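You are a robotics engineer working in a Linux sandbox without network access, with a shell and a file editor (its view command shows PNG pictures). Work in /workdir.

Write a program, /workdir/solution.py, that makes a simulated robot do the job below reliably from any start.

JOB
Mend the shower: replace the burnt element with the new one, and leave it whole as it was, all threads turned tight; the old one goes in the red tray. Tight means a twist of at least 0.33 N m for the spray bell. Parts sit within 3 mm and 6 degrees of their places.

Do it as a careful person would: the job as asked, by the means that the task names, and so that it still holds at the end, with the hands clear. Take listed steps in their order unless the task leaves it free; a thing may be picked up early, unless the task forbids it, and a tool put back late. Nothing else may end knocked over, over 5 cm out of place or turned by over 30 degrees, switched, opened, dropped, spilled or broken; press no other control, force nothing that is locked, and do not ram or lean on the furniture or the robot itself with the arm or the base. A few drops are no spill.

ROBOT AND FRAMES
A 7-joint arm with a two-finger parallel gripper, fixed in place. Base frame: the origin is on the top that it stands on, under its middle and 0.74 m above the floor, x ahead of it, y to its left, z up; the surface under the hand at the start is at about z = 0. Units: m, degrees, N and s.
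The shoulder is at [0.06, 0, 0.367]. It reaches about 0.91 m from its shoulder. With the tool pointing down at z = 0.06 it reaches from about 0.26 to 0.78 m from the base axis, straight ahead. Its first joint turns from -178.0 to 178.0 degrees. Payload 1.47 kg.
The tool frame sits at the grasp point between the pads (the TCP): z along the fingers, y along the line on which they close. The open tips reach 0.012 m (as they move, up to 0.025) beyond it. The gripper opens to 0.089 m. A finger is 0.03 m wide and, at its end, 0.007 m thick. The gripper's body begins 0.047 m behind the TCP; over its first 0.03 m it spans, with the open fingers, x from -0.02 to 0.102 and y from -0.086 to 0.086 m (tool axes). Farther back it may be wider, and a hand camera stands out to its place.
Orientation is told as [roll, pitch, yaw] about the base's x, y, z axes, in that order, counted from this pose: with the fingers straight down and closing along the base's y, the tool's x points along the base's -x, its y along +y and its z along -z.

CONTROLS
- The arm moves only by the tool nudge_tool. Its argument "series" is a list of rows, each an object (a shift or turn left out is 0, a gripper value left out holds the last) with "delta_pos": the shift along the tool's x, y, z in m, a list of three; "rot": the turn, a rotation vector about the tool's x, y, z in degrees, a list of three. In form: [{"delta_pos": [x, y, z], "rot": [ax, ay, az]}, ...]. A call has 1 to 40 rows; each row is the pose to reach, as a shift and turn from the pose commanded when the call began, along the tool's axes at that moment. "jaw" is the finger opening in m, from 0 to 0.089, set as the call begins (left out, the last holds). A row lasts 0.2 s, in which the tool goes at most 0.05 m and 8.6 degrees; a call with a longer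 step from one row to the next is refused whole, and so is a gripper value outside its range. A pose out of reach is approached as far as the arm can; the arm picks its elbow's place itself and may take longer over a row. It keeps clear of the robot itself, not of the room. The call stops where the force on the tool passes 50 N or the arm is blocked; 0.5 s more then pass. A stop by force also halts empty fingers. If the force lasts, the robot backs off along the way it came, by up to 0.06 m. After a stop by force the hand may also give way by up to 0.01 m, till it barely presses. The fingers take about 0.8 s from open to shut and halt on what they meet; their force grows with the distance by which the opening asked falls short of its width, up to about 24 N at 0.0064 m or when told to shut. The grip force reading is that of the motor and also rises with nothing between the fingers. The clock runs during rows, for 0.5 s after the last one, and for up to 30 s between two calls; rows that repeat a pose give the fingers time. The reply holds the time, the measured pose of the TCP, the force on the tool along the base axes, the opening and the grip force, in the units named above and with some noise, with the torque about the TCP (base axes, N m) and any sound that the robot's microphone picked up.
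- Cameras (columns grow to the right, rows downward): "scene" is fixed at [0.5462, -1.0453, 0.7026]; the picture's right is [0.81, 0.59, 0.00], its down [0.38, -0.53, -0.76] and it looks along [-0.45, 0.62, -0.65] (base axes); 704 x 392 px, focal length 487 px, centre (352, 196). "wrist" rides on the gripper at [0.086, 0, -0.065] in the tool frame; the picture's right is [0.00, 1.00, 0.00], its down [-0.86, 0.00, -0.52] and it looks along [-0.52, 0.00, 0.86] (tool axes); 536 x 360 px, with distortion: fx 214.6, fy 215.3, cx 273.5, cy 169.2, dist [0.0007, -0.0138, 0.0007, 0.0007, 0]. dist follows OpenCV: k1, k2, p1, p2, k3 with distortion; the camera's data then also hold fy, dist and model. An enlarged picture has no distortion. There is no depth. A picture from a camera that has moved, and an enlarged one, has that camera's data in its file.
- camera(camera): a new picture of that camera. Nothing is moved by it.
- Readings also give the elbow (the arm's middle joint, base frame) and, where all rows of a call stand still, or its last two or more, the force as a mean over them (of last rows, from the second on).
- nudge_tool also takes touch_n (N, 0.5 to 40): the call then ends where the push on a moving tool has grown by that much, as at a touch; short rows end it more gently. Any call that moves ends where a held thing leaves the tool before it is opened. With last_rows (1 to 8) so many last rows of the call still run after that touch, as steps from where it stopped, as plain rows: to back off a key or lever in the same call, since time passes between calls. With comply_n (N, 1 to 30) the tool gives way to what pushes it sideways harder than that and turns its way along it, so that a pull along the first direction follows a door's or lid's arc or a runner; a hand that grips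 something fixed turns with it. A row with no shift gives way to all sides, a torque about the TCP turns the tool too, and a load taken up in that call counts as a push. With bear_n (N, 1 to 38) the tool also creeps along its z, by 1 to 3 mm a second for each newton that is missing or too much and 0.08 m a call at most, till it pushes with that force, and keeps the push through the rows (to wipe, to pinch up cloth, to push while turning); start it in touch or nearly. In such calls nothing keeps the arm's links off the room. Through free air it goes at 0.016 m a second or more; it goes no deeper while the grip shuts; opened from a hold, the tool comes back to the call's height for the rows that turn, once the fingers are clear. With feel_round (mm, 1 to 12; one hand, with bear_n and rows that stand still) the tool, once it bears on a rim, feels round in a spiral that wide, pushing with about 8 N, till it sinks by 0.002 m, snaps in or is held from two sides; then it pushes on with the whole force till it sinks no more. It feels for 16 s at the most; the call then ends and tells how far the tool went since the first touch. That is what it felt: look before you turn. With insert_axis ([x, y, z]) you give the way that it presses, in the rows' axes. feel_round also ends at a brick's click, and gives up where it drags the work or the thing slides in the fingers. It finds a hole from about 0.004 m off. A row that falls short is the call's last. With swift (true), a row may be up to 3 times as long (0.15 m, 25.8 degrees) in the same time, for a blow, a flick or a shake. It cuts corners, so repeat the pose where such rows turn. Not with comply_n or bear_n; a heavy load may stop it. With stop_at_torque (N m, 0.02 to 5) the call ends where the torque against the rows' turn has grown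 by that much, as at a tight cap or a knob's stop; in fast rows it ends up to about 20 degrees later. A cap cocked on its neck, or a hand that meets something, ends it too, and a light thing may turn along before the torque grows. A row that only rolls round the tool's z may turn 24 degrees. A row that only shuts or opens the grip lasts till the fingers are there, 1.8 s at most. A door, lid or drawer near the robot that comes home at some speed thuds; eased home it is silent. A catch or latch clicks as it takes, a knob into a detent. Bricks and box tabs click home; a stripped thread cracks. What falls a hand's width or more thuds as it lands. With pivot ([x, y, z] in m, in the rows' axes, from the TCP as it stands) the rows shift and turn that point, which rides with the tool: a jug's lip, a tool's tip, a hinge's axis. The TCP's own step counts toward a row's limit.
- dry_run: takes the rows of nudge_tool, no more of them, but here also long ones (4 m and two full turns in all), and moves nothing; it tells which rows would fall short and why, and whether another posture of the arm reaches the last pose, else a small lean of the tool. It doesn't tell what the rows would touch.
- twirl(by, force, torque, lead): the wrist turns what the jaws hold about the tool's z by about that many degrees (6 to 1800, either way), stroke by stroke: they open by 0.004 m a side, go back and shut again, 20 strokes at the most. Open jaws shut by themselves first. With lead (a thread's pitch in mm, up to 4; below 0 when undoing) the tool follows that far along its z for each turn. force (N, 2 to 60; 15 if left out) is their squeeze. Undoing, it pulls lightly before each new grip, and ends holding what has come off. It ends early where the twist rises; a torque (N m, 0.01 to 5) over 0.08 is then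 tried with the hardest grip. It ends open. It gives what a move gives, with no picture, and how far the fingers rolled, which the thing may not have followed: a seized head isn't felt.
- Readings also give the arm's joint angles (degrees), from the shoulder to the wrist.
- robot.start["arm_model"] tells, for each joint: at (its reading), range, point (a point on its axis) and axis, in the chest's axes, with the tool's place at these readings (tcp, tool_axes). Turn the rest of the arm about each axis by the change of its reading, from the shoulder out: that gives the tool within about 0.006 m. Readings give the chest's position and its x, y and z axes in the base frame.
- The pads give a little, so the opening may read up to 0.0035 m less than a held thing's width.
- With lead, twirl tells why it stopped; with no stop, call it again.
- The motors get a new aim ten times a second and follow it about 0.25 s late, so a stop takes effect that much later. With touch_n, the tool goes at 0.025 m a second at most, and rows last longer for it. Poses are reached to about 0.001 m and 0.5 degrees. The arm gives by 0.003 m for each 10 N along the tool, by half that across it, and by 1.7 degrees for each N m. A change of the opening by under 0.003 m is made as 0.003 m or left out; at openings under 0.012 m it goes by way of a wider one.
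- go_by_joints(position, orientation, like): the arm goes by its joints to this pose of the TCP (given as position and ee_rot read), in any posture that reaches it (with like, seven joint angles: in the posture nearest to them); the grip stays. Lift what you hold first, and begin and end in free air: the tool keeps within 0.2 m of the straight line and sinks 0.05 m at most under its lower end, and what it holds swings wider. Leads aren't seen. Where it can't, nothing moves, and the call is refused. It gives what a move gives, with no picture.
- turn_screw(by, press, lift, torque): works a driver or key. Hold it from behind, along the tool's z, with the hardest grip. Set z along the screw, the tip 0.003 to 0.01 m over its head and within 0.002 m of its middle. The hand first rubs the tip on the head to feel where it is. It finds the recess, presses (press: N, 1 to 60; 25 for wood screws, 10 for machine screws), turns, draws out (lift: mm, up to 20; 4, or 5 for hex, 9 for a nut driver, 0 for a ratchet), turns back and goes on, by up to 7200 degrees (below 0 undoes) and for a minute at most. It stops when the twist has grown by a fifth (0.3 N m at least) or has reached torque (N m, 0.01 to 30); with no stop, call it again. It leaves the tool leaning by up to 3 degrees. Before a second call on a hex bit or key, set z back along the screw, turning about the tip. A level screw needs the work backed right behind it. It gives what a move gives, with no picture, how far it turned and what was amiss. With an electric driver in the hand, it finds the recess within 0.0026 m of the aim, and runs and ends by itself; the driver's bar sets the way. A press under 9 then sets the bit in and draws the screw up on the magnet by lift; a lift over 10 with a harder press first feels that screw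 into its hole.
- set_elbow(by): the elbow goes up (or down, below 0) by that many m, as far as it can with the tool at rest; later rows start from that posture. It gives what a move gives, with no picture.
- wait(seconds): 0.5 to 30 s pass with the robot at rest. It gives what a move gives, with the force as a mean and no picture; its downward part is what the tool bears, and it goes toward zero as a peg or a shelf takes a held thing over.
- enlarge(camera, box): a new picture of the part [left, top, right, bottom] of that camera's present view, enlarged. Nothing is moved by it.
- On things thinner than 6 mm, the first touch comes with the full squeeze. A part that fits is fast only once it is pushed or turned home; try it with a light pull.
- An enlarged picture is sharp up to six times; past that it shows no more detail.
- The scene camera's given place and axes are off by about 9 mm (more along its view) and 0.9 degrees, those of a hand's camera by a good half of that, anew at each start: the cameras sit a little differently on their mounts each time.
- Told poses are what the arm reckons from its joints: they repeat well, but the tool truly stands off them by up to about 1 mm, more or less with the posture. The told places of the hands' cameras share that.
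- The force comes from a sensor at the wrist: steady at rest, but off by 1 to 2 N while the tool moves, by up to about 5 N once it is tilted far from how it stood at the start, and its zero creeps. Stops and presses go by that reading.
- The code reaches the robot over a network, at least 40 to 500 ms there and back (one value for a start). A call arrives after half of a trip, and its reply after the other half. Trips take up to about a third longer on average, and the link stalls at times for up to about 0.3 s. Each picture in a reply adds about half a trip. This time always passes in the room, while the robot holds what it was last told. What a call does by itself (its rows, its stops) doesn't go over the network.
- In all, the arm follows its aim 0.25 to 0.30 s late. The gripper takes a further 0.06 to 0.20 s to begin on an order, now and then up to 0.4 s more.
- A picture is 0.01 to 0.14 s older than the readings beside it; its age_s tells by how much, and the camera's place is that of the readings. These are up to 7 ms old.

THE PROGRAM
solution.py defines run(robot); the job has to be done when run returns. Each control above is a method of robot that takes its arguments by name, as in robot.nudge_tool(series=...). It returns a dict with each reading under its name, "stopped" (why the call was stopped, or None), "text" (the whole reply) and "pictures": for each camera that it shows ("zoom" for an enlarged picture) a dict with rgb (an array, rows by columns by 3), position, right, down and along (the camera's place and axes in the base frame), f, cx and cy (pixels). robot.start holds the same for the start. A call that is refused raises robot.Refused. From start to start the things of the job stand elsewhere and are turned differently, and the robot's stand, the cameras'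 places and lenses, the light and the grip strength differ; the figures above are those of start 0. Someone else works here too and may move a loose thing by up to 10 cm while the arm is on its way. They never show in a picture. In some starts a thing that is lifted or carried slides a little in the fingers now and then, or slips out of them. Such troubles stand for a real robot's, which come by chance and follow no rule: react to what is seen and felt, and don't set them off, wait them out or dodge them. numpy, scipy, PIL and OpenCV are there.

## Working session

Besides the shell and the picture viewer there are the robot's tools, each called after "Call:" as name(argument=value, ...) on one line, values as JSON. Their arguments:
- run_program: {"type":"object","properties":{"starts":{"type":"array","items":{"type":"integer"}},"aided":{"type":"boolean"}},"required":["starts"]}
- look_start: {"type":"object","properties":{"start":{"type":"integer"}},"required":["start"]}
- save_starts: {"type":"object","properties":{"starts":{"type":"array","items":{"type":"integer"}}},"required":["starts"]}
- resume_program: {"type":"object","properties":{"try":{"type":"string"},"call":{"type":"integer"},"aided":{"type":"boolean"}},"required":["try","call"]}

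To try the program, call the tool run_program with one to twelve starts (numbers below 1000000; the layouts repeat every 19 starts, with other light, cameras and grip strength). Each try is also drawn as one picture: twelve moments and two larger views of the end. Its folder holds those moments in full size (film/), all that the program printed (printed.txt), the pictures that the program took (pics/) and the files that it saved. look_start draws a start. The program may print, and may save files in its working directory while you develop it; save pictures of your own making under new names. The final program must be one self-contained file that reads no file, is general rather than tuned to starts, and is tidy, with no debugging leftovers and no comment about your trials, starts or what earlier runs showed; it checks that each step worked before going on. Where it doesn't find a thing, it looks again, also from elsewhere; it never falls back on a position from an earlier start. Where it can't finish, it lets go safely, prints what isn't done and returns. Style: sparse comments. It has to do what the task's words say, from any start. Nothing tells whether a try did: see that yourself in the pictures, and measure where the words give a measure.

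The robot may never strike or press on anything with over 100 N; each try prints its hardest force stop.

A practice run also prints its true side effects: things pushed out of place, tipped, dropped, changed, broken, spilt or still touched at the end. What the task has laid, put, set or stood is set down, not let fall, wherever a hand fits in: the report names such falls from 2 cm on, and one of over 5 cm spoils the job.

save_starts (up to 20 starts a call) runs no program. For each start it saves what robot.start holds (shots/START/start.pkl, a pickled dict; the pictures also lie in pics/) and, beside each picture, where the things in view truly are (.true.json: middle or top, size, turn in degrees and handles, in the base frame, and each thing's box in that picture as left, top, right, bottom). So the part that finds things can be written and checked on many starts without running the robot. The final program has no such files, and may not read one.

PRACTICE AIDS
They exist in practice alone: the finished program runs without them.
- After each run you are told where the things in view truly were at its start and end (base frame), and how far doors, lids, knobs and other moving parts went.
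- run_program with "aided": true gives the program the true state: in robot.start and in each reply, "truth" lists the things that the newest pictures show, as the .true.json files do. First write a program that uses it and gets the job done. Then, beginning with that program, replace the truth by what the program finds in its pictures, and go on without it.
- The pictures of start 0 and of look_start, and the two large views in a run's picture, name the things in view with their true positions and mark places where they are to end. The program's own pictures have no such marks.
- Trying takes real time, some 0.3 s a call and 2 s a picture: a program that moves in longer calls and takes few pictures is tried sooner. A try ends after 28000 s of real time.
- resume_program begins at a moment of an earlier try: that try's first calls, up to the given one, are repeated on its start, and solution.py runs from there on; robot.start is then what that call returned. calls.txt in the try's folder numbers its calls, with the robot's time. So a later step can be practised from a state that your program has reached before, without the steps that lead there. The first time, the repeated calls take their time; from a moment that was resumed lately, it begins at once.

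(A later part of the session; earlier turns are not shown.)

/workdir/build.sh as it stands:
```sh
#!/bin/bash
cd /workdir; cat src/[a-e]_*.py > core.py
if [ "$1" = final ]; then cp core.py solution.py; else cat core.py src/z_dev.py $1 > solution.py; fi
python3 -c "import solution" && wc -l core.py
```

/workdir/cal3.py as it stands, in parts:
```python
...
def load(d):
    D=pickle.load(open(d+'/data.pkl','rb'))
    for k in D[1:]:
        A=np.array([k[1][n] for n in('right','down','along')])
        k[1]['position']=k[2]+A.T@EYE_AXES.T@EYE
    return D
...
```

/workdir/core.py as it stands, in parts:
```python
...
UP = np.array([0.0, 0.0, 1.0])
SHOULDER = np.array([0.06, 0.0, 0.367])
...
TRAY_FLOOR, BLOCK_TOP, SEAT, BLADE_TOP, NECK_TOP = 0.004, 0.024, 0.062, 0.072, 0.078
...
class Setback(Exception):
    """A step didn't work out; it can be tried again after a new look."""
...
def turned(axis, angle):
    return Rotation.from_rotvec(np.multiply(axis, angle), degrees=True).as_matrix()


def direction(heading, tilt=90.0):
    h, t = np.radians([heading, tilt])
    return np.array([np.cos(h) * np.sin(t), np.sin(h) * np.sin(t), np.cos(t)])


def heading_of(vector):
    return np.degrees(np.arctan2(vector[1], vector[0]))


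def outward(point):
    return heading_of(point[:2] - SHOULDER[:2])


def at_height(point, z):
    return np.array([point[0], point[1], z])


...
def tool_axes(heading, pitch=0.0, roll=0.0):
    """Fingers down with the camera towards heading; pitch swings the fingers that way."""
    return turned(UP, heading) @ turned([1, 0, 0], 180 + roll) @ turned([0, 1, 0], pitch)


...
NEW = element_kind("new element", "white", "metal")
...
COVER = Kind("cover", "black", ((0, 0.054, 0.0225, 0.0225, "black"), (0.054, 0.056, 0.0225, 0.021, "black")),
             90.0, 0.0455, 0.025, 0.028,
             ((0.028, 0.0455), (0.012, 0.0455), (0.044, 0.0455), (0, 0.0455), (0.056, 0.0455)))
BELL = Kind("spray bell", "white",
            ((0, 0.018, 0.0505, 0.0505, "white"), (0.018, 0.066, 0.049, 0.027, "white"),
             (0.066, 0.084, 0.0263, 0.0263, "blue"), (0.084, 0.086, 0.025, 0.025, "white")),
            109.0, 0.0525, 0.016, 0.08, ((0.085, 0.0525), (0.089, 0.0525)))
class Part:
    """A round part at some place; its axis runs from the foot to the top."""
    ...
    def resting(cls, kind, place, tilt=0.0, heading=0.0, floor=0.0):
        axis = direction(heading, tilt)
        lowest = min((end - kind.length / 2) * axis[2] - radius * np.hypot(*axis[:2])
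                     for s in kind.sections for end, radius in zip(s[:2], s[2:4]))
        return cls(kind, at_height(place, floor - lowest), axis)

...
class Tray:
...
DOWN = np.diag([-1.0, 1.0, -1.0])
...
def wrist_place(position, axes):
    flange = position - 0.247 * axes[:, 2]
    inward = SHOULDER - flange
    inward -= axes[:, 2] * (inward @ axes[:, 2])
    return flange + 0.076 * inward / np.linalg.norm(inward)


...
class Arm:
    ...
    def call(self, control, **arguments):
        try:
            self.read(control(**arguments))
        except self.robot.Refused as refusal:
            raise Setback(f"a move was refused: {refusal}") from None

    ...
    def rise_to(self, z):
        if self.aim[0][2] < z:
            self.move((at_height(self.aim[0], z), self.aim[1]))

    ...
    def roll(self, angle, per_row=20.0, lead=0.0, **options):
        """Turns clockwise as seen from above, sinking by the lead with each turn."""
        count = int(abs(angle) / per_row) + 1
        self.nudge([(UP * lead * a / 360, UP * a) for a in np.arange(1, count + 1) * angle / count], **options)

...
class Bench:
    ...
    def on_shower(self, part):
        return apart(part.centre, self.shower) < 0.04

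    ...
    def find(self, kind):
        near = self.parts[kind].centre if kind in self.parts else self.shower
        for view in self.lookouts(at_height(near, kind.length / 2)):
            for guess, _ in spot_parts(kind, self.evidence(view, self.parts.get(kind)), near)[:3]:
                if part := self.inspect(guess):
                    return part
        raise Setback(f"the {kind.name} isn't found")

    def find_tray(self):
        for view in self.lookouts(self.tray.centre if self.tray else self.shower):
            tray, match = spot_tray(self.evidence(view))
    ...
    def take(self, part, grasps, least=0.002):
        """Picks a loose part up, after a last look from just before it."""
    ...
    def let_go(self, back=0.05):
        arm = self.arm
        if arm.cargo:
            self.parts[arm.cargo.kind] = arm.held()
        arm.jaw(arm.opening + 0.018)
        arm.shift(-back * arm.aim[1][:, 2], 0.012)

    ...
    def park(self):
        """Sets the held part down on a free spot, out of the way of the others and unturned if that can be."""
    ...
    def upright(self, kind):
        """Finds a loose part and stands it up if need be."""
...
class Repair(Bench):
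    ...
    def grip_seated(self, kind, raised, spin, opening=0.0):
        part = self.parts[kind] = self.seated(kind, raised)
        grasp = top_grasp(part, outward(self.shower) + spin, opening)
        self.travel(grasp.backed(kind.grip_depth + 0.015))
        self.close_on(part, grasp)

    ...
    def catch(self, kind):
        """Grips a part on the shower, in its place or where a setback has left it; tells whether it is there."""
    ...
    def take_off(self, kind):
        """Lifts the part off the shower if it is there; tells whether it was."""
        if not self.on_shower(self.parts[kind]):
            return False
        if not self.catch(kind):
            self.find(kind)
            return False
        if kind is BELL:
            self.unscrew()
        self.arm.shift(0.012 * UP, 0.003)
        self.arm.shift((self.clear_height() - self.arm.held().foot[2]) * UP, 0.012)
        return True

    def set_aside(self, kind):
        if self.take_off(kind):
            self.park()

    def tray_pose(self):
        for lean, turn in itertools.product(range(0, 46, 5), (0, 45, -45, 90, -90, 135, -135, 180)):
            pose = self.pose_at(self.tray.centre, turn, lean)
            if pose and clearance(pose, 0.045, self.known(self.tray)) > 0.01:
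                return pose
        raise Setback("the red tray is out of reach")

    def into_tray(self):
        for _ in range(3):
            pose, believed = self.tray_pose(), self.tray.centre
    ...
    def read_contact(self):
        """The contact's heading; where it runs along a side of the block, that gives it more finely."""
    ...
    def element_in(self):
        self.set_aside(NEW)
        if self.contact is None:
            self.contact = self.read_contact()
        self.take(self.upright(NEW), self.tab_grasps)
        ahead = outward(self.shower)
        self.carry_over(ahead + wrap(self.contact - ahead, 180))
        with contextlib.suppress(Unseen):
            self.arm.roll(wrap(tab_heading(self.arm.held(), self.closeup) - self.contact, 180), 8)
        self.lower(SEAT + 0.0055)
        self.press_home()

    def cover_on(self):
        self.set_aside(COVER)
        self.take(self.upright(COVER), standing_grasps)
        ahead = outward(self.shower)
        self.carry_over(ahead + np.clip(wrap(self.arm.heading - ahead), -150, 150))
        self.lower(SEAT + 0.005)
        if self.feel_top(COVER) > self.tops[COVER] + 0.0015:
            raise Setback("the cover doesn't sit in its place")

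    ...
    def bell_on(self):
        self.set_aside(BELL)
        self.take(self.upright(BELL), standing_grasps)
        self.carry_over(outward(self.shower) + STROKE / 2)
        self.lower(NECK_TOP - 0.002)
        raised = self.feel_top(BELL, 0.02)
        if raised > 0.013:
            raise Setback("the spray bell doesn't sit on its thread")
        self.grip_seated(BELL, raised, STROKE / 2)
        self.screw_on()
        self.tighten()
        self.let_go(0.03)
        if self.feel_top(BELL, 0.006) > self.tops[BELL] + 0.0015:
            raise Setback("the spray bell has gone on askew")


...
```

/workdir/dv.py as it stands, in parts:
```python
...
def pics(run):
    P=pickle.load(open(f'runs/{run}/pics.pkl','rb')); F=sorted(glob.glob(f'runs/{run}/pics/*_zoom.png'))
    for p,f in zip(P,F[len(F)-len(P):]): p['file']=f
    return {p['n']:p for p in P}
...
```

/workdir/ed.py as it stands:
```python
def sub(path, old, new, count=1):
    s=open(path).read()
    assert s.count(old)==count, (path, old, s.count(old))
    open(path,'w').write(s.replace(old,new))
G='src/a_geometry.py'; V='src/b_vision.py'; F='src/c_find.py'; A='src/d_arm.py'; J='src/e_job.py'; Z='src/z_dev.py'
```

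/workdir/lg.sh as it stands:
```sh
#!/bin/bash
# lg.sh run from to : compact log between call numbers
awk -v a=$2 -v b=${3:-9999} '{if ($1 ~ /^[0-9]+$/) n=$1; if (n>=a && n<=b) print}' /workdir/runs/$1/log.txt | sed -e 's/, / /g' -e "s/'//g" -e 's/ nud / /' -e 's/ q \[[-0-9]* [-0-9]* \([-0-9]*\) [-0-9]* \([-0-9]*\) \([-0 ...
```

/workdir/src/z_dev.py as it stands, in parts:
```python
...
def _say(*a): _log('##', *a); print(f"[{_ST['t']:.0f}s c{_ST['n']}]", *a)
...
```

```bash
cd /workdir && W=250 ./lg.sh 017_start4 170 176; echo ...; W=200 ./lg.sh 017_start4 204 220 | grep -v fit_part; echo; W=330 ./lg.sh 017_start7 199 202
```

```text
170 332.1 11 {touch_n: 6} [-0.0196 -0.441 0.0546] [-0.2 0.0 79.8] F [0.5 0.4 0.7] T 0.01 o 0.0656 q -40,52,31,-37 
171 334.0 1 {jaw: 0.0} [-0.0197 -0.4408 0.0547] [-0.2 0.1 79.8] F [0.56 0.4 0.65] T 0.01 o 0.0454 q -40,52,31,-37 
172 335.5 4  [-0.0198 -0.4408 0.0842] [-0.2 0.1 79.7] F [0.3 0.5 0.1] T 0.01 o 0.0454 q -45,47,33,-33 
<< take <grasp w0.0455 o0.066 c0.00 spin0 lean0>
>> carry_over -100.3165
173 338.0 12  [0.1159 -0.4487 0.1922] [0.1 0.1 79.7] F [1.0 0.4 0.4] T 0.01 o 0.0038 q -66,27,44,-2 S 9: the held thing left the tool heard: thud
## SETBACK in carry_over the cover slipped out of the fingers <cover [ 115.8 -448.8  165.5] t0 h-10>
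>> free_hand
174 339.3 3  [0.1161 -0.448 0.2324] [-0.1 0.0 79.6] F [0.5 0.4 0.3] T 0.0 o 0.0 q -75,18,49,3 
>> cover_on
>> set_aside cover
>> take_off cover
<< take_off False
>> upright cover
>> find cover
>> hover [ 0.1158 -0.4488  0.028 ] 0.1300
175 341.4 6  [0.1155 -0.4485 0.218] [0.0 0.0 52.1] F [0.7 0.4 0.6] T 0.01 o 0.0 q -75,27,49,24 
176 343.2 1 {jaw: 0.089} [0.1156 -0.4485 0.218] [-0.1 0.0 52.1] F [0.7 0.31 0.46] T 0.0 o 0.0883 q -75,27,49,24 
<< hover True
...
204 391.6 14  [0.1838 -0.4519 0.1929] [-0.1 -0.1 43.3] F [0.8 0.2 0.0] T 0.01 o 0.0451 q -30,9,42,54 
205 enlarge {camera: wrist box: [149 136 407 309]}
<< fit_slide <cover [ 183.7 -452.   165.8] t0 h-137>
206 393.2 2  [0.1724 -0.4639 0.1831] [-0.1 0.0 43.3] F [0.8 0.3 0.0] T 0.01 o 0.0451 q -27,10,41,52 
## HOOK drops cover 0 (0.016 0 0.01)
207 394.5 1 {jaw: 0.085} [0.1725 -0.4638 0.1831] [-0.1 0.0 43.3] F [0.66 0.33 0.21] T 0.01 o 0.0848 q -27,10,41,52 
208 396.1 4  [0.1725 -0.4638 0.1831] [-0.1 0.0 43.3] F [0.65 0.35 0.25] T 0.01 o 0.0848 q -27,10,41,52 
209 397.5 3  [0.1836 -0.4518 0.2433] [-0.2 0.0 43.3] F [0.6 0.7 0.2] T 0.01 o 0.0848 q -29,4,49,58  heard: thud thud
210 399.3 1 {jaw: 0.0} [0.1836 -0.452 0.243] [-0.1 0.0 43.3] F [0.7 0.3 0.19] T 0.01 o 0.0 q -29,4,49,58 
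## SETBACK in cover_on the cover slipped out of the fingers <cover [ 183.7 -452.   165.8] t0 h-137>
>> free_hand
211 400.6 3  [0.1837 -0.4522 0.2834] [-0.2 0.0 43.3] F [0.6 0.2 0.1] T 0.0 o 0.0 q -29,1,55,60 
>> cover_on
>> set_aside cover
>> take_off cover
>> catch cover
>> feel_top cover 0.0550
>> touch_top cover 0.0550
212 402.6 6  [0.1833 -0.4526 0.2005] [-0.1 0.0 43.3] F [0.6 0.2 0.5] T 0.0 o 0.0 q -28,8,43,55 
213 407.6 21 {touch_n: 3.0} [0.1839 -0.4522 0.138] [-0.1 0.0 43.3] F [0.6 0.3 0.2] T 0.02 o 0.0 q -25,15,34,50 
<< touch_top inf
214 408.8 2  [0.1838 -0.4527 0.1535] [-0.2 0.0 43.3] F [0.6 0.4 0.1] T 0.0 o 0.0 q -26,13,36,52 
<< feel_top inf
<< catch False
>> find cover
>> hover [ 0.1837 -0.452   0.028 ] 0.1300
215 411.3 8  [0.1833 -0.4522 0.2183] [0.1 0.0 60.2] F [0.5 0.3 0.2] T 0.02 o 0.0 q -29,6,45,40 
216 413.2 1 {jaw: 0.089} [0.1833 -0.4522 0.2182] [0.1 0.0 60.2] F [0.52 0.09 0.26] T 0.02 o 0.089 q -29,6,45,40 
<< hover True
217 enlarge {camera: wrist box: [0 0 536 360]}
>> hover [ 0.1837 -0.452   0.028 ] 0.2800
218 415.6 5  [0.184 -0.4517 0.3079] [0.1 0.0 60.2] F [0.51 0.22 0.45] T 0.0 o 0.089 q -30,0,60,44 
<< hover True
219 enlarge {camera: wrist box: [0 0 536 360]}
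>> hover [ 0.2365 -0.6449  0.    ] 0.2800
220 419.4 10  [0.2364 -0.6449 0.2801] [0.1 0.0 60.2] F [0.6 0.1 0.3] T 0.01 o 0.089 q -25,18,76,36 
<< hover True

199 351.0 1 {jaw: 0.0} [0.1585 -0.6196 0.0925] [0.1 -0.2 98.9] F [-0.2 -0.05 0.72] T 0.02 o 0.0528 q -20,21,48,-12 
200 352.4 4  [0.1577 -0.6199 0.1221] [0.1 -0.2 98.9] F [-0.1 0.0 -0.2] T 0.01 o 0.0528 q -21,20,51,-11 
<< take <grasp w0.0525 o0.072 c0.00 spin0 lean0>
>> carry_over 75.2467
201 355.9 25  [0.2245 -0.5532 0.2369] [0.2 0.0 178.2] F [0.0 -0.3 0.9] T 0.01 o 0.0084 q -10,5,56,-75 S 15: the held thing left the tool heard: thud
## SETBACK in carry_over the spray bell slipped out of the fingers <spray bell [ 224.7 -553.4  187.4] t0 h152>
>> free_hand
202 357.1 3  [0.2248 -0.5527 0.2767] [0.1 0.0 178.1] F [-0.2 0.0 0.4] T 0.01 o 0.0 q -11,4,61,-74 
>> bell_on
>> set_aside spray bell
>> take_off spray bell
<< take_off False
>> upright spray bell
>> find spray bell
>> hover [ 0.2247 -0.5534  0.043 ] 0.1300
```

View /workdir/runs/017_start4/film.png

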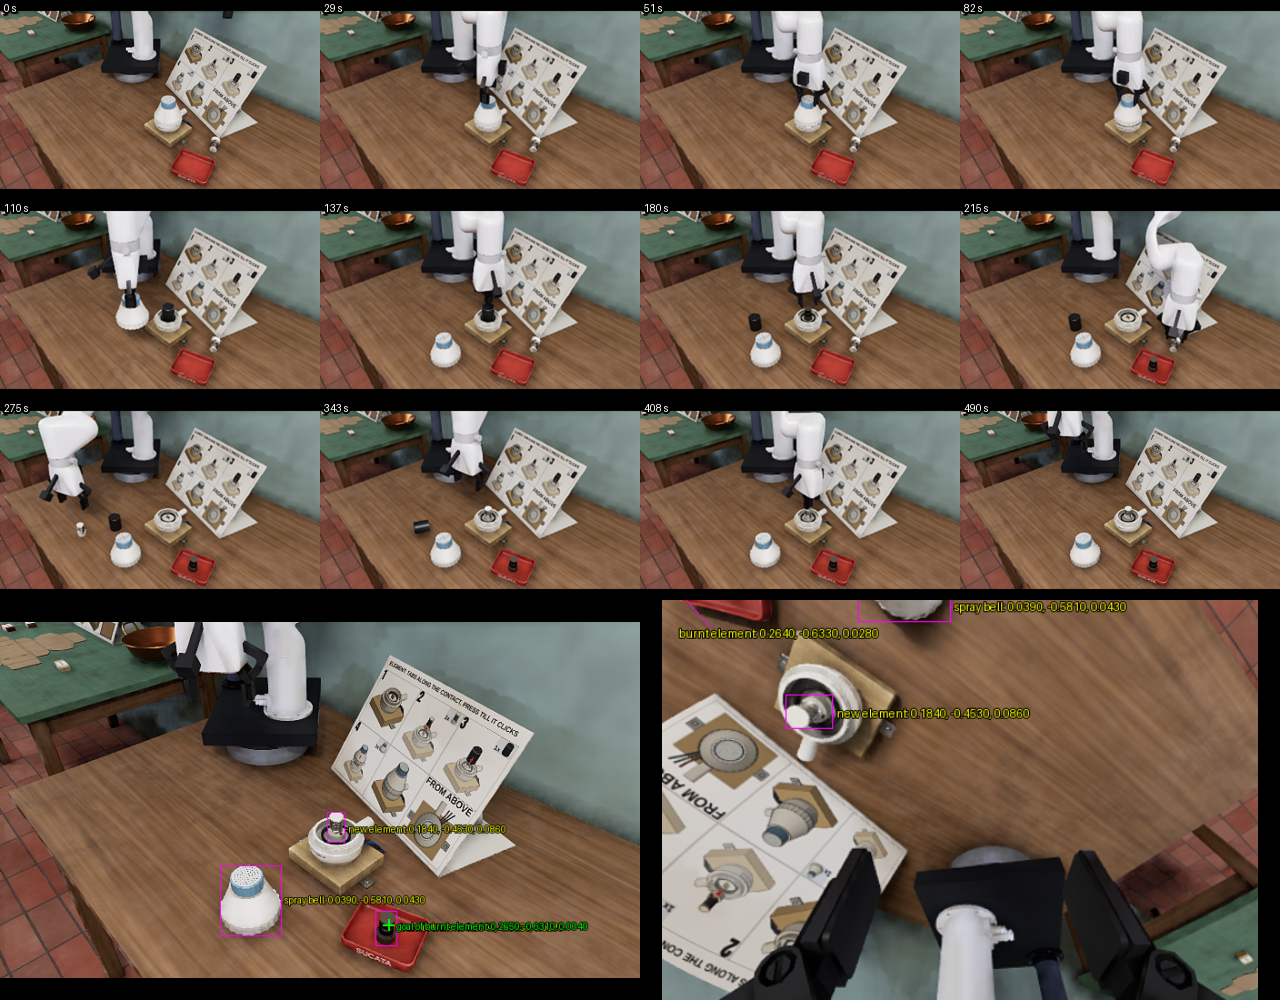

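```bash
cd /workdir && python3 - <<'EOF'
from ed import *
sub(J,'''                    return part
        raise Setback(f"the {kind.name} isn't found")
''','''                    return part
        # The looks don't cover the top of the shower, so the next try feels there first.
        self.parts[kind] = Part.resting(kind, self.shower, floor=SEAT)
        raise Setback(f"the {kind.name} isn't found")
''')
sub(J,'''        if not self.on_shower(self.parts[kind]):
            return False
        if not self.catch(kind):
            self.find(kind)
            return False
''','''        if not (self.on_shower(self.parts[kind]) and self.catch(kind)):
            return False
''')
sub(J,'''        if self.take_off(kind):
            self.park()

''','''        if self.take_off(kind):
            self.park()
        else:
            self.find(kind)

    def fetch(self, kind, grasps):
        """Takes a part upright from the table; one that a setback has left on the shower is put there first."""
        if self.take_off(kind):
            self.park()
        self.take(self.upright(kind), grasps)

''')
sub(J,'''        self.set_aside(NEW)
        if self.contact is None:
            self.contact = self.read_contact()
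        self.take(self.upright(NEW), self.tab_grasps)
''','''        if self.contact is None:
            self.contact = self.read_contact()
        self.fetch(NEW, self.tab_grasps)
''')
sub(J,'''        self.set_aside(COVER)
        self.take(self.upright(COVER), standing_grasps)
''','''        self.fetch(COVER, standing_grasps)
''')
sub(J,'''        self.set_aside(BELL)
        self.take(self.upright(BELL), standing_grasps)
''','''        self.fetch(BELL, standing_grasps)
''')
EOF
cat > hook_misc.py <<'EOF'

_DONE = []
_cover_on, _into_tray, _bell_on = Repair.cover_on, Repair.into_tray, Repair.bell_on
def _c(s):
    if 'flip' not in _DONE:
        _DONE.append('flip'); arm = s.arm; arm.rise_to(0.36)
        h = outward(arm.position); place = at_height(SHOULDER + 0.45 * direction(h), 0.42)
        arm.call(arm.robot.go_by_joints, position=place.tolist(), like=[h, 0, 0, 110, 170, -70, 170],
                 orientation=Rotation.from_matrix(tool_axes(h) @ DOWN).as_euler("xyz", degrees=True).tolist())
        arm.aim = arm.pose; _say('HOOK flipped', arm.joints)
    return _cover_on(s)
def _t(s):
    if 'tray' not in _DONE:
        _DONE.append('tray'); c = s.tray.centre + 0.08 * direction(outward(s.tray.centre) + 110)
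        s.tray = Tray(c[0], c[1], heading_of(s.tray.axes[:, 0])); _say('HOOK tray off')
    return _into_tray(s)
def _b(s):
    _bell_on(s); arm = s.arm
    arm.robot.wait(seconds=20)
    s.grip_seated(BELL, s.tops[BELL], 0); z = arm.twist; out = []
    for i in range(22):
        arm.roll(-1.5); out.append(round(arm.twist - z, 2))
    _say('HOOK back', out); s.let_go()
Repair.cover_on, Repair.into_tray, Repair.bell_on = _c, _t, _b
EOF
./build.sh hook_misc.py
```

```text
1480 core.py
```

Call:
run_program(starts=[0,8,10,18], aided=true)

```text
start 0: the program ran to its end; ended at 541 s after 283 calls; force stops 0; side effects: none; picture: runs/018_start0/film.png
truly, at the start (base frame, m): new element middle [0.128, -0.567, 0.015], turned -64.0 degrees; spray bell middle [0.219, -0.488, 0.105], turned -45.0 degrees; scrap tray top [0.301, -0.647, 0.004], turned 48.0 degrees
truly, at the end (base frame, m): spray bell middle [0.219, -0.488, 0.106], turned 163.0 degrees; burnt element middle [0.3, -0.647, 0.028], turned -44.0 degrees; scrap tray top [0.301, -0.647, 0.004], turned 48.0 degrees; red tray middle [0.301, -0.647, 0.011], turned 48.0 degrees; shower leaflet middle [0.427, -0.304, 0.133], turned -38.0 degrees
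[172s c88] HOOK tray off
[303s c168] HOOK flipped [-69.8, -6.0, -2.1, 108.3, -0.3, 77.5, 0.4]
[536s c280] HOOK back [-0.46, -0.4, -0.38, -0.35, -0.3, -0.26, -0.23, -0.19, -0.15, -0.1, -0.06, -0.07, -0.07, -0.07, -0.05, -0.05, -0.05, -0.07, -0.07, -0.05, -0.05, -0.06]
The shower is mended.

start 8: the program ran to its end; ended at 532 s after 282 calls; force stops 0; side effects: none; picture: runs/018_start8/film.png
truly, at the start (base frame, m): new element middle [0.731, -0.331, 0.015], turned -2.0 degrees; spray bell middle [0.45, -0.24, 0.105], turned 0.0 degrees; scrap tray top [0.723, -0.224, 0.004], turned -18.0 degrees; shower leaflet middle [0.542, 0.033, 0.133], turned 16.0 degrees
truly, at the end (base frame, m): spray bell middle [0.45, -0.24, 0.106], turned -133.0 degrees; burnt element middle [0.723, -0.225, 0.028], turned 0.0 degrees; scrap tray top [0.723, -0.224, 0.004], turned -18.0 degrees; shower leaflet middle [0.542, 0.033, 0.133], turned 16.0 degrees; red tray middle [0.723, -0.224, 0.011], turned -18.0 degrees
[169s c88] HOOK tray off
[302s c167] HOOK flipped [-30.2, -5.6, -1.3, 107.9, -0.4, 77.8, 0.3]
[527s c279] HOOK back [-0.51, -0.47, -0.42, -0.4, -0.36, -0.31, -0.27, -0.24, -0.18, -0.18, -0.14, -0.09, -0.04, -0.06, -0.08, -0.08, -0.06, -0.06, -0.06, -0.08, -0.08, -0.06]
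The shower is mended.

start 10: the program ran to its end; ended at 615 s after 302 calls; force stops 0; side effects: none; picture: runs/018_start10/film.png
truly, at the start (base frame, m): new element middle [0.526, 0.347, 0.015], turned 17.0 degrees; spray bell middle [0.573, 0.276, 0.105], turned -135.0 degrees; scrap tray top [0.401, 0.106, 0.004], turned 164.0 degrees
truly, at the end (base frame, m): spray bell middle [0.573, 0.276, 0.106], turned 70.0 degrees; burnt element middle [0.401, 0.105, 0.028], turned -138.0 degrees; scrap tray top [0.401, 0.106, 0.004], turned 164.0 degrees; shower leaflet middle [0.704, 0.048, 0.133], turned -143.0 degrees; red tray middle [0.401, 0.106, 0.011], turned 164.0 degrees
[194s c92] HOOK tray off
[266s c131] SETBACK in upright the new element slipped out of the fingers <new element [219.3 302.5  64.9] t96 h-58>
[292s c145] SETBACK in upright the arm didn't get where it was sent: out of reach 
[366s c186] HOOK flipped [30.1, -5.8, -2.0, 108.1, -0.1, 77.6, -0.1]
[610s c299] HOOK back [-0.48, -0.45, -0.4, -0.37, -0.34, -0.3, -0.26, -0.21, -0.18, -0.15, -0.11, -0.08, -0.07, -0.06, -0.06, -0.06, -0.06, -0.04, -0.06, -0.06, -0.06, -0.06]
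The shower is mended.

start 18: the program ran to its end; ended at 573 s after 279 calls; force stops 0; side effects: none; picture: runs/018_start18/film.png
truly, at the start (base frame, m): new element middle [0.337, -0.564, 0.015], turned 170.0 degrees; spray bell middle [0.29, -0.346, 0.105], turned -45.0 degrees; scrap tray top [0.454, -0.45, 0.004], turned 4.0 degrees
truly, at the end (base frame, m): spray bell middle [0.29, -0.346, 0.106], turned -106.0 degrees; burnt element middle [0.456, -0.45, 0.028], turned -45.0 degrees; scrap tray top [0.454, -0.45, 0.004], turned 4.0 degrees; red tray middle [0.454, -0.45, 0.011], turned 4.0 degrees; shower leaflet middle [0.586, -0.243, 0.133], turned -38.0 degrees
[190s c89] HOOK tray off
[327s c165] HOOK flipped [-57.4, -5.6, 0.9, 107.8, 0.0, 78.0, 0.1]
[568s c276] HOOK back [-0.51, -0.48, -0.45, -0.41, -0.37, -0.32, -0.3, -0.27, -0.23, -0.19, -0.17, -0.1, -0.06, -0.06, -0.08, -0.07, -0.04, -0.07, -0.06, -0.08, -0.08, -0.06]
The shower is mended.
```

```bash
cd /workdir && W=330 ./lg.sh 018_start10 126 160 | grep -v "fit_part\|enlarge"
```

```text
126 257.1 1 {jaw: 0.0445} [0.2539 0.2469 0.0592] [-0.1 54.9 -58.6] F [0.35 0.53 -0.21] T 0.06 o 0.0449 q -128,-54,30,-83 
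127 258.2 2  [0.2451 0.2605 0.049] [-0.2 54.9 -58.6] F [0.2 0.5 -0.2] T 0.05 o 0.0449 q -130,-57,27,-81 
128 261.2 11 {touch_n: 6} [0.2322 0.282 0.0292] [-0.1 54.9 -58.6] F [0.2 0.4 -0.1] T 0.04 o 0.0449 q -134,-61,21,-77 
129 262.6 1 {jaw: 0.0} [0.2322 0.282 0.0294] [-0.1 54.9 -58.6] F [0.18 0.35 0.0] T 0.04 o 0.0244 q -134,-61,20,-77 
130 264.1 4  [0.2317 0.2819 0.0596] [-0.1 54.9 -58.6] F [0.2 0.5 -0.8] T 0.04 o 0.0244 q -130,-59,22,-75 
<< take <grasp w0.0245 o0.044 c0.00 spin63 lean55>
131 265.5 3  [0.2318 0.2822 0.0794] [-0.1 54.9 -58.6] F [0.2 0.5 -0.1] T 0.05 o 0.0 q -127,-58,24,-74 S 3: the held thing left the tool
## SETBACK in upright the new element slipped out of the fingers <new element [219.3 302.5  64.9] t96 h-58>
>> free_hand
132 266.9 3  [0.2487 0.2541 0.1026] [-0.1 54.9 -58.6] F [0.3 0.6 -0.3] T 0.06 o 0.0 q -121,-52,32,-79 
>> element_in
>> fetch new element .
>> take_off new element
<< take_off False
>> upright new element
>> find new element
>> hover [0.2193 0.3025 0.024 ] 0.1300
133 270.6 14  [0.2188 0.3029 0.1542] [0.0 0.1 -117.7] F [-0.3 0.4 -0.3] T 0.01 o 0.0 q -77,-27,32,20 
134 272.4 1 {jaw: 0.089} [0.2187 0.3027 0.154] [0.0 0.1 -117.7] F [-0.33 0.33 -0.31] T 0.01 o 0.0888 q -77,-27,32,19 
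<< hover True
>> inspect <new element [258.5 286.9  14.9] t96 h-54>
<< inspect <new element [258.  286.9  14.9] t96 h-54>
<< find <new element [258.  286.9  14.9] t96 h-54>
>> take <new element [258.  286.9  14.9] t96 h-54> . 0.0100
137 277.5 16  [0.2952 0.2349 0.0582] [-0.3 54.8 -54.2] F [0.2 0.4 -0.3] T 0.05 o 0.0888 q -122,-48,42,-88 
>> inspect <new element [258.  286.9  14.9] t96 h-54>
<< inspect <new element [257.  288.4  14.9] t96 h-54>
>> close_on <new element [257.  288.4  14.9] t96 h-54> <grasp w0.0245 o0.044 c0.00 spin74 lean55>
139 279.6 1 {jaw: 0.0445} [0.2952 0.2348 0.0585] [-0.3 54.8 -54.2] F [0.24 0.29 -0.32] T 0.05 o 0.0439 q -122,-48,42,-88 
140 280.7 2  [0.2852 0.248 0.0479] [-0.3 54.8 -54.2] F [-0.1 0.5 -0.1] T 0.03 o 0.0439 q -124,-50,39,-87 
141 283.7 11 {touch_n: 6} [0.2715 0.2699 0.031] [-0.3 54.8 -54.2] F [0.3 0.6 -0.3] T 0.07 o 0.0439 q -127,-54,34,-84 
142 285.7 1 {jaw: 0.0} [0.2717 0.2697 0.0309] [-0.3 54.8 -54.2] F [0.4 0.55 -0.19] T 0.07 o 0.0248 q -127,-54,34,-84 
143 287.2 4  [0.2712 0.2696 0.0605] [-0.3 54.8 -54.2] F [0.2 0.5 -0.5] T 0.05 o 0.0248 q -123,-52,36,-83 
<< take <grasp w0.0245 o0.044 c0.00 spin74 lean55>
144 288.6 3  [0.2714 0.269 0.0804] [-0.3 54.8 -54.2] F [0.2 0.5 -0.3] T 0.04 o 0.0248 q -120,-51,37,-81 
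145 291.9 13  [0.2511 0.2961 0.0857] [0.1 -32.3 -54.0] F [-0.6 0.2 -0.5] T 0.04 o 0.0248 q -92,-96,124,0  out of reach approached as far as the arm can: row 12 (row 12: joint 1 at its end (1 is at the shoulder); short by 0.004 m and 9.0 degrees)
## SETBACK in upright the arm didnt get where it was sent: out of reach 
>> free_hand
>> holds_fast
146 293.2 3  [0.2514 0.296 0.0891] [0.0 -32.2 -54.0] F [-0.75 0.4 -0.71] T 0.04 o 0.0248 q -92,-96,124,0 
<< holds_fast False
147 294.9 4  [0.2514 0.2958 0.1197] [-0.1 -31.8 -54.3] F [-0.9 0.2 -0.9] T 0.06 o 0.0248 q -90,-87,119,0 
>> park
>> set_down ([0.5313 0.1319 0.0506],.)
148 298.1 12  [0.5309 0.1303 0.1174] [0.1 -32.1 -54.4] F [-0.8 0.3 -0.6] T 0.05 o 0.0244 q -95,-109,104,-45 
149 304.1 28 {touch_n: 3.0} [0.5307 0.1311 0.0492] [0.1 -32.1 -54.3] F [-0.8 0.3 0.2] T 0.05 o 0.0244 q -103,-115,99,-42 S 26: touch; the commanded pose now lies on the rows line as far along as the tool got
>> let_go
150 305.4 1 {jaw: 0.0424} [0.5307 0.1311 0.0492] [0.1 -32.1 -54.3] F [-0.69 0.17 -0.27] T 0.05 o 0.0423 q -103,-115,99,-42 
151 307.4 6  [0.515 0.1523 0.0916] [0.1 -32.1 -54.4] F [-0.7 0.0 -0.3] T 0.05 o 0.0423 q -98,-109,103,-40 
>> inspect <new element [540.  120.   26.1] t8 h-55>
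<< inspect <new element [537.  121.5  24. ] t0 h0>
<< set_down <new element [537.  121.5  24. ] t0 h0>
<< park <new element [537.  121.5  24. ] t0 h0>
153 309.3 3  [0.5026 0.1701 0.1253] [0.1 -32.1 -54.3] F [-1.0 0.3 -0.5] T 0.06 o 0.0423 q -93,-105,107,-39 
>> element_in
>> fetch new element .
>> take_off new element
<< take_off False
>> upright new element
>> find new element
>> hover [0.537  0.1215 0.024 ] 0.1300
154 313.6 17  [0.5371 0.1204 0.1536] [-0.1 -0.1 -165.9] F [-0.4 0.2 0.0] T 0.01 o 0.0423 q -81,-91,100,47 
155 315.2 1 {jaw: 0.089} [0.537 0.1205 0.1534] [-0.1 -0.1 -165.8] F [-0.46 0.24 0.03] T 0.01 o 0.0888 q -81,-91,100,47 
<< hover True
>> inspect <new element [535.4 121.7  24. ] t0 h0>
<< inspect <new element [535.9 121.7  24. ] t0 h0>
<< find <new element [535.9 121.7  24. ] t0 h0>
<< upright <new element [535.9 121.7  24. ] t0 h0>
>> take <new element [535.9 121.7  24. ] t0 h0> .
>> tab_grasps <new element [535.9 121.7  24. ] t0 h0>
<< tab_heading 36.4136
<< tab_grasps (<grasp w0.0245 o0.044 c0.00 spin22 lean0>,<grasp w0.0245 o0.044 c0.00 spin-158 lean0>)
158 318.6 7  [0.5356 0.1209 0.0986] [-0.3 -0.2 -143.6] F [-0.2 0.0 -0.3] T 0.01 o 0.0888 q -90,-95,92,25 
>> inspect <new element [535.9 121.7  24. ] t0 h0>
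<< inspect <new element [536.4 121.7  24. ] t0 h0>
>> tab_grasps <new element [536.4 121.7  24. ] t0 h0>
<< tab_heading 40.4499
<< tab_grasps (<grasp w0.0245 o0.044 c0.00 spin26 lean0>,<grasp w0.0245 o0.044 c0.00 spin-154 lean0>)
>> close_on <new element [536.4 121.7  24. ] t0 h0> <grasp w0.0245 o0.044 c0.00 spin26 lean0>
160 320.9 1 {jaw: 0.0445} [0.5357 0.1209 0.0988] [-0.3 -0.2 -143.6] F [-0.39 0.15 -0.27] T 0.01 o 0.0439 q -90,-95,92,25 
```

```bash
cd /workdir && cat > t_elbow.py <<'EOF'
from core import *
import pickle,re,glob,sys
d=pickle.load(open('shots/0/start.pkl','rb')); M=d['arm_model']
J=M['joints'] if isinstance(M,dict) and 'joints' in M else M
def fk(q):
    R=np.eye(3); t=np.zeros(3); pts=[]
    for j,a in zip(J,q):
        p=np.array(j['point']); ax=np.array(j['axis']); pts.append(R@p+t+[0,0,.367])
        Rj=turned(ax,a-j['at']); t=R@(p-Rj@p)+t; R=R@Rj
    return np.array(pts)
if __name__=='__main__':
  for f in sorted(glob.glob(f'runs/{sys.argv[1]}_start*/log.txt')):
    rows=[]
    for l in open(f):
        m=re.search(r'^(\d+) .*?\[([-\d., ]+)\] \[([-\d., ]+)\] F .* q \[([-\d, ]+)\]',l)
        if m:
            pos=np.array(eval(m[2])); ax=Rotation.from_euler('xyz',eval(m[3]),degrees=True).as_matrix()@DOWN; q=eval(m[4])
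            e=fk(q)[3]; w=wrist_place(pos,ax); span=np.linalg.norm(w-SHOULDER); ah=(w-SHOULDER)/span
            up=UP-ah*ah[2]; up/=np.linalg.norm(up); o=e-SHOULDER; o=o-ah*(o@ah)
            rows.append((int(m[1]),np.degrees(np.arctan2(o@np.cross(ah,up),o@up)),e[2],q[0],q[2]))
    r=np.array(rows); i=np.abs(r[:,1]).argmax()
    print(f[5:-8],'swivel max %.0f at c%d'%(r[i,1],r[i,0]),'p50 %.0f'%np.median(np.abs(r[:,1])),'start %.0f end %.0f'%(r[0,1],r[-1,1]),'min z %.2f'%r[:,2].min(),'q1 %d..%d'%(r[:,3].min(),r[:,3].max()))
EOF
python3 -c "
import pickle;d=pickle.load(open('/workdir/shots/0/start.pkl','rb'));print(d['arm_model']);print(d.keys())"; python3 t_elbow.py 017;  python3 t_elbow.py 018; python3 t_elbow.py 015
```

```text
{'at': [-100.52, -11.66, 4.97, 122.89, 1.16, 68.86, 84.1], 'range': [[-175.0, 175.0], [-116.0, 118.0], [-175.0, 175.0], [-3.0, 181.0], [-175.0, 175.0], [-95.0, 178.0], [-175.0, 175.0]], 'point': [[0.06, 0.0, 0.0], [0.06, 0.0, 0.0], [0.0708, 0.0582, 0.287], [0.0659, 0.007, 0.2976], [0.0308, -0.3385, 0.2455], [0.0308, -0.3385, 0.2455], [0.023, -0.4138, 0.1483]], 'axis': [[0.0, 0.0, 1.0], [0.9832, -0.1826, 0.0], [0.0369, 0.1987, 0.9794], [0.995, -0.0984, -0.0175], [-0.0981, -0.9267, -0.3628], [0.9944, -0.1058, 0.0013], [0.0016, 0.0022, -1.0]], 'slides': [False, False, False, False, False, False, False], 'tcp': [0.0232, -0.4135, -0.0015], 'tool_axes': [[-1.0, 0.003, -0.0016], [0.003, 1.0, 0.0022], [0.0016, 0.0022, -1.0]]}
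dict_keys(['stopped', 'text', 'time', 'position', 'ee_rot', 'wrist_force', 'torque', 'opening', 'gripper_force', 'joint angles', 'elbow', 'chest position', 'chest axes', 'pictures', 'arm_model'])Traceback (most recent call last):
  File "/workdir/t_elbow.py", line 18, in <module>
    e=fk(q)[3]; w=wrist_place(pos,ax); span=np.linalg.norm(w-SHOULDER); ah=(w-SHOULDER)/span
      ~~^^^
  File "/workdir/t_elbow.py", line 8, in fk
    p=np.array(j['point']); ax=np.array(j['axis']); pts.append(R@p+t+[0,0,.367])
               ~^^^^^^^^^
TypeError: string indices must be integers, not 'str'
Traceback (most recent call last):
  File "/workdir/t_elbow.py", line 18, in <module>
    e=fk(q)[3]; w=wrist_place(pos,ax); span=np.linalg.norm(w-SHOULDER); ah=(w-SHOULDER)/span
      ~~^^^
  File "/workdir/t_elbow.py", line 8, in fk
    p=np.array(j['point']); ax=np.array(j['axis']); pts.append(R@p+t+[0,0,.367])
               ~^^^^^^^^^
TypeError: string indices must be integers, not 'str'
Traceback (most recent call last):
  File "/workdir/t_elbow.py", line 18, in <module>
    e=fk(q)[3]; w=wrist_place(pos,ax); span=np.linalg.norm(w-SHOULDER); ah=(w-SHOULDER)/span
      ~~^^^
  File "/workdir/t_elbow.py", line 8, in fk
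    p=np.array(j['point']); ax=np.array(j['axis']); pts.append(R@p+t+[0,0,.367])
               ~^^^^^^^^^
TypeError: string indices must be integers, not 'str'
```

```bash
cd /workdir && sed -i "s/^J=.*/J=[dict(point=p,axis=a,at=t) for p,a,t in zip(M['point'],M['axis'],M['at'])]/" t_elbow.py; python3 t_elbow.py 017;  python3 t_elbow.py 018; python3 t_elbow.py 015
```

```text
017_start0 swivel max -38 at c211 p50 9 start 1 end -5 min z 0.40 q1 -130..-19
017_start1 swivel max -48 at c191 p50 10 start 4 end 10 min z 0.35 q1 -79..19
017_start11 swivel max -46 at c172 p50 13 start -4 end 18 min z 0.44 q1 -105..30
017_start13 swivel max -60 at c268 p50 14 start -3 end -31 min z 0.38 q1 -125..35
017_start16 swivel max -55 at c202 p50 5 start 2 end -1 min z 0.41 q1 -112..13
017_start2 swivel max -59 at c280 p50 11 start -6 end -34 min z 0.41 q1 -107..46
017_start3 swivel max -55 at c225 p50 17 start 2 end -23 min z 0.42 q1 -102..52
017_start4 swivel max -69 at c184 p50 15 start -1 end 10 min z 0.39 q1 -121..-9
017_start5 swivel max -46 at c246 p50 8 start -0 end 3 min z 0.43 q1 -145..5
017_start6 swivel max -41 at c128 p50 11 start 0 end -2 min z 0.42 q1 -109..0
017_start7 swivel max 29 at c231 p50 7 start 6 end -3 min z 0.39 q1 -151..-25
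017_start9 swivel max 22 at c187 p50 8 start 0 end 0 min z 0.42 q1 -114..-32
018_start0 swivel max -30 at c145 p50 5 start 1 end -1 min z 0.40 q1 -129..-39
018_start10 swivel max 98 at c154 p50 9 start -5 end 2 min z 0.33 q1 10..175
018_start18 swivel max -29 at c133 p50 3 start -2 end 3 min z 0.47 q1 -131..-16
018_start8 swivel max -33 at c131 p50 3 start 0 end -0 min z 0.39 q1 -94..-3
015_start1 swivel max -32 at c127 p50 7 start 4 end 8 min z 0.38 q1 -81..-8
015_start10 swivel max 52 at c115 p50 24 start -5 end 20 min z 0.44 q1 -17..80
015_start12 swivel max -49 at c128 p50 13 start 2 end -31 min z 0.41 q1 -118..4
015_start13 swivel max -36 at c142 p50 4 start -3 end 8 min z 0.42 q1 -99..-13
015_start14 swivel max 53 at c224 p50 3 start -4 end 0 min z 0.34 q1 -145..-30
015_start15 swivel max -46 at c130 p50 10 start 0 end 2 min z 0.44 q1 -112..2
015_start16 swivel max -20 at c134 p50 5 start 2 end -1 min z 0.41 q1 -124..8
015_start17 swivel max -27 at c129 p50 3 start -2 end 4 min z 0.43 q1 -145..-21
015_start18 swivel max -52 at c123 p50 2 start -2 end 4 min z 0.37 q1 -80..-14
015_start2 swivel max -38 at c141 p50 2 start -6 end 9 min z 0.42 q1 -109..-15
015_start3 swivel max -39 at c129 p50 12 start 2 end 10 min z 0.42 q1 -83..45
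015_start5 swivel max -57 at c217 p50 13 start -0 end -16 min z 0.42 q1 -106..30
```

```bash
cd /workdir && cat > t_moved.py <<'EOF'
from core import *
import pickle,glob,sys
for f in sorted(glob.glob(f'runs/{sys.argv[1]}*/pics.pkl')):
    P=pickle.load(open(f,'rb')); last={}
    for p in P:
        for n in ('shower leaflet','red tray'):
            t=p['truth'].get(n)
            if t:
                m=np.array(t['middle'])
                if n in last and np.linalg.norm(m-last[n][1])>0.0012: print(f[5:-9],n,'between',last[n][0],p['n'],np.round((m-last[n][1])*1000))
                last[n]=(p['n'],m)
EOF
python3 t_moved.py 01[5-8]
```

```text
Traceback (most recent call last):
  File "/workdir/t_moved.py", line 9, in <module>
    m=np.array(t['middle'])
               ~^^^^^^^^^^
KeyError: 'middle'
```

```bash
cd /workdir && python3 -c "
import pickle;P=pickle.load(open('runs/016_start12/pics.pkl','rb'));print(P[-1]['truth']['shower leaflet'])"
```

```text
{'name': 'shower leaflet', 'centre': [0.349, -0.297, 0.133], 'size': [0.42, 0.193, 0.265], 'yaw': -46.0, 'tilt': 0, 'foot_top_z': [0.0, 0.265]}
```

```bash
cd /workdir && sed -i "s/t\['middle'\]/t['centre']/" t_moved.py; python3 t_moved.py '01[5-8]'
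```

```text
016_start12 shower leaflet between 134 146 [19. 18.  0.]
016_start5 red tray between 17 76 [ 1. -1.  0.]
017_start7 red tray between 253 265 [ 3. -3.  0.]
```

```bash
cd /workdir && W=240 ./lg.sh 016_start12 128 147 | grep -v "fit_part\|note"; ls runs/016_start12/film;  W=240 ./lg.sh 016_start12 16 24 | grep -v "^[0-9]"
```

```text
128 enlarge {camera: wrist box: [150 91 389 252]}
<< inspect <new element [ -80.  -540.5   14.9] t96 h15>
<< set_down <new element [ -80.  -540.5   14.9] t96 h15>
<< lay_out <new element [ -80.  -540.5   14.9] t96 h15>
>> find new element
>> hover [-0.08   -0.5405  0.024 ] 0.1300
129 232.3 6  [-0.0802 -0.5408 0.1534] [0.0 0.1 30.5] F [0.1 -0.4 0.2] T -0.02 o 0.0425 q -47,38,51,20 
130 233.7 1 {jaw: 0.089} [-0.0799 -0.5408 0.1545] [0.0 0.1 30.5] F [0.13 -0.32 0.18] T -0.01 o 0.0889 q -47,38,51,20 
<< hover True
131 enlarge {camera: wrist box: [0 0 536 360]}
>> inspect <new element [ -79.4 -540.3   14.9] t96 h15>
132 enlarge {camera: wrist box: [191 86 350 193]}
<< inspect <new element [ -79.9 -540.3   14.9] t96 h16>
<< find <new element [ -79.9 -540.3   14.9] t96 h16>
>> take <new element [ -79.9 -540.3   14.9] t96 h16> . 0.0100
133 237.5 13  [-0.0179 -0.5217 0.0583] [0.0 54.6 16.4] F [0.8 -1.0 -1.6] T -0.17 o 0.0889 q -60,33,23,80 
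>> inspect <new element [ -79.9 -540.3   14.9] t96 h16>
134 enlarge {camera: wrist box: [162 98 377 242]}
<< inspect <new element [ -82.4 -540.3   14.9] t96 h15>
>> close_on <new element [ -82.4 -540.3   14.9] t96 h15> <grasp w0.0245 o0.044 c0.00 spin-62 lean55>
135 239.2 1 {jaw: 0.0445} [-0.0178 -0.5218 0.0583] [0.0 54.6 16.4] F [0.68 -1.06 -1.56] T -0.17 o 0.0439 q -60,34,23,80 
136 240.2 2  [-0.0345 -0.5275 0.0479] [-0.1 54.8 15.0] F [0.5 -1.0 -1.3] T -0.17 o 0.0439 q -59,34,23,80  the forearm leant on something up to 9 N
137 243.0 11 {touch_n: 6} [-0.0596 -0.534 0.0306] [-0.1 54.7 15.0] F [0.6 -1.0 -1.7] T -0.17 o 0.0439 q -58,34,20,80 
138 244.2 1 {jaw: 0.0} [-0.059 -0.5339 0.0304] [-0.1 54.7 15.0] F [0.87 -1.09 -1.51] T -0.19 o 0.0245 q -58,34,20,80 
139 245.6 4  [-0.0594 -0.5343 0.0604] [-0.1 54.7 15.0] F [0.8 -1.1 -1.8] T -0.2 o 0.0245 q -60,34,20,77 
<< take <grasp w0.0245 o0.044 c0.00 spin-62 lean55>
140 246.8 3  [-0.0596 -0.5343 0.0802] [-0.1 54.7 15.0] F [0.7 -1.1 -1.9] T -0.18 o 0.0245 q -62,33,21,76 
141 250.0 13  [-0.0952 -0.5437 0.0866] [-0.2 -40.5 15.3] F [1.1 -0.5 -0.4] T 0.05 o 0.0245 q -24,48,90,27 
>> set_down ([-0.0952 -0.5437  0.046 ],.)
142 251.0 2  [-0.0949 -0.5438 0.086] [-0.1 -40.4 15.2] F [1.16 -0.49 -0.28] T 0.06 o 0.0245 q -24,48,90,27 
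143 254.9 18 {touch_n: 3.0} [-0.0955 -0.5435 0.0451] [-0.1 -40.4 15.2] F [1.0 -0.3 0.4] T 0.07 o 0.0245 q -23,48,88,26 S 17: touch; the commanded pose now lies on the rows line as far along as the tool got
>> let_go
144 256.1 1 {jaw: 0.042499999999999996} [-0.0951 -0.5438 0.0452] [-0.2 -40.9 15.3] F [1.13 -0.39 0.13] T 0.06 o 0.0425 q -22,48,88,26 
145 257.9 6  [-0.1269 -0.5519 0.0825] [-0.2 -40.9 15.2] F [1.1 -0.4 0.1] T 0.05 o 0.0425 q -23,47,95,29 
>> inspect <new element [ -78.  -539.1   23.3] t0 h-42>
146 enlarge {camera: wrist box: [163 100 376 243]}
<< inspect <new element [ -77.  -539.1   24. ] t0 h-0>
<< set_down <new element [ -77.  -539.1   24. ] t0 h-0>
>> find new element
>> hover [-0.077  -0.5391  0.024 ] 0.1300
147 260.9 10  [-0.0763 -0.5393 0.1538] [0.0 0.0 30.8] F [0.1 -0.3 0.3] T -0.01 o 0.0425 q -38,29,48,25 
00_0s.png
01_28s.png
02_66s.png
03_95s.png
04_125s.png
05_157s.png
06_224s.png
07_280s.png
08_354s.png
09_440s.png
10_607s.png
11_682s.png
<< face_view .
<< calibrate ([ 0.0025 -0.002   0.0085 -0.0048  0.0003  0.0001],[ 0.1492 -0.4168  0.148 ])
<< sight_shower (.,.,.)
>> map_bench (.,.,.)
<< spot_tray (<tray [ 304. -660.    0.]>,0.8421)
<< spot_tray (<tray [-276. -612.    0.]>,0.2244)
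<< spot_tray (<tray [ 304. -660.    0.]>,0.7477)
<< fit_part (<new element [  83.9 -481.1   14.9] t96 h-84>,0.7327)
<< fit_part (<new element [  83.7 -480.6   14.9] t96 h-84>,0.8370)
<< fit_part (<new element [-370.7 -319.    14.9] t96 h69>,0.1289)
<< fit_part (<new element [-371.6 -226.8   14.9] t96 h36>,0.1954)
<< fit_part (<new element [  83.1 -482.1   14.9] t96 h-87>,0.4026)
<< fit_part (<new element [-346.3 -184.7   14.9] t96 h-105>,0.0594)
<< fit_part (<new element [-358.2 -151.9   14.9] t96 h69>,0.0774)
>> set_aside spray bell
>> take_off spray bell
>> feel_top spray bell 0.0060
>> touch_top spray bell 0.0060
<< touch_top 0.0004
<< feel_top 0.0004
>> grip_seated spray bell 0.0004 -140.0000
>> close_on <spray bell [ 149.2 -416.8  105.4] t0 h0> <grasp w0.0525 o0.072 c0.00 spin-140 lean0>
```

```bash
cd /workdir && grep -h -o "the [a-z ]* \(leant\|touch\|struck\|bump\|brush\)[a-z ]*" runs/01[3-8]*/log.txt | sort | uniq -c; grep -l "leant" runs/*/log.txt; cat runs/01[5-8]*/log.txt | grep '^[0-9]' | sed -e 's/.* q \[[^]]*\]//' -e 's/[0-9.]\+/#/g' | grep -v enlarge | cut -c1-110 | sort | uniq -c | sort -rn | head -30
```

```text
      1 the forearm leant on something
      6 the tool went since the first touch
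runs/016_start12/log.txt
   8421  
    654  S #: touch; the commanded pose now lies on the row's line, as far along as the tool got
     40   heard: pop
     38  >> survey
     38   heard: snap
     36  S #: the torque grew by the amount asked
     26   stops so far: #, the hardest at # N
     11   out of reach, approached as far as the arm can: row # (row #: the arm is stretched; short by # m and # degre
      7  S #: touch; the commanded pose now lies on the row's line, as far along as the tool got stops so far: #, the 
      6  S #: the held thing left the tool
      2  S #: the held thing left the tool heard: thud
      2  S #: it sank and bears again, or is held from two sides the tool went since the first touch: [-#, #, -#]
      2  S #: it sank and bears again, or is held from two sides the tool went since the first touch: [#, #, -#]
      1  S #: the force on the tool passed its limit at # N (the readings are from after the stop stops so far: #, the
      1  S #: it sank and bears again, or is held from two sides the tool went since the first touch: [#, -#, -#]
      1   the tool went since the first touch: [#, -#, -#]
      1   the forearm leant on something, up to # N
      1   stops so far: #, the hardest at # N>> survey
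      1   out of reach, approached as far as the arm can: row # (row #: joint # at its end (# is at the shoulder); sho
      1   heard: thud, thud
      1   heard: thud
```

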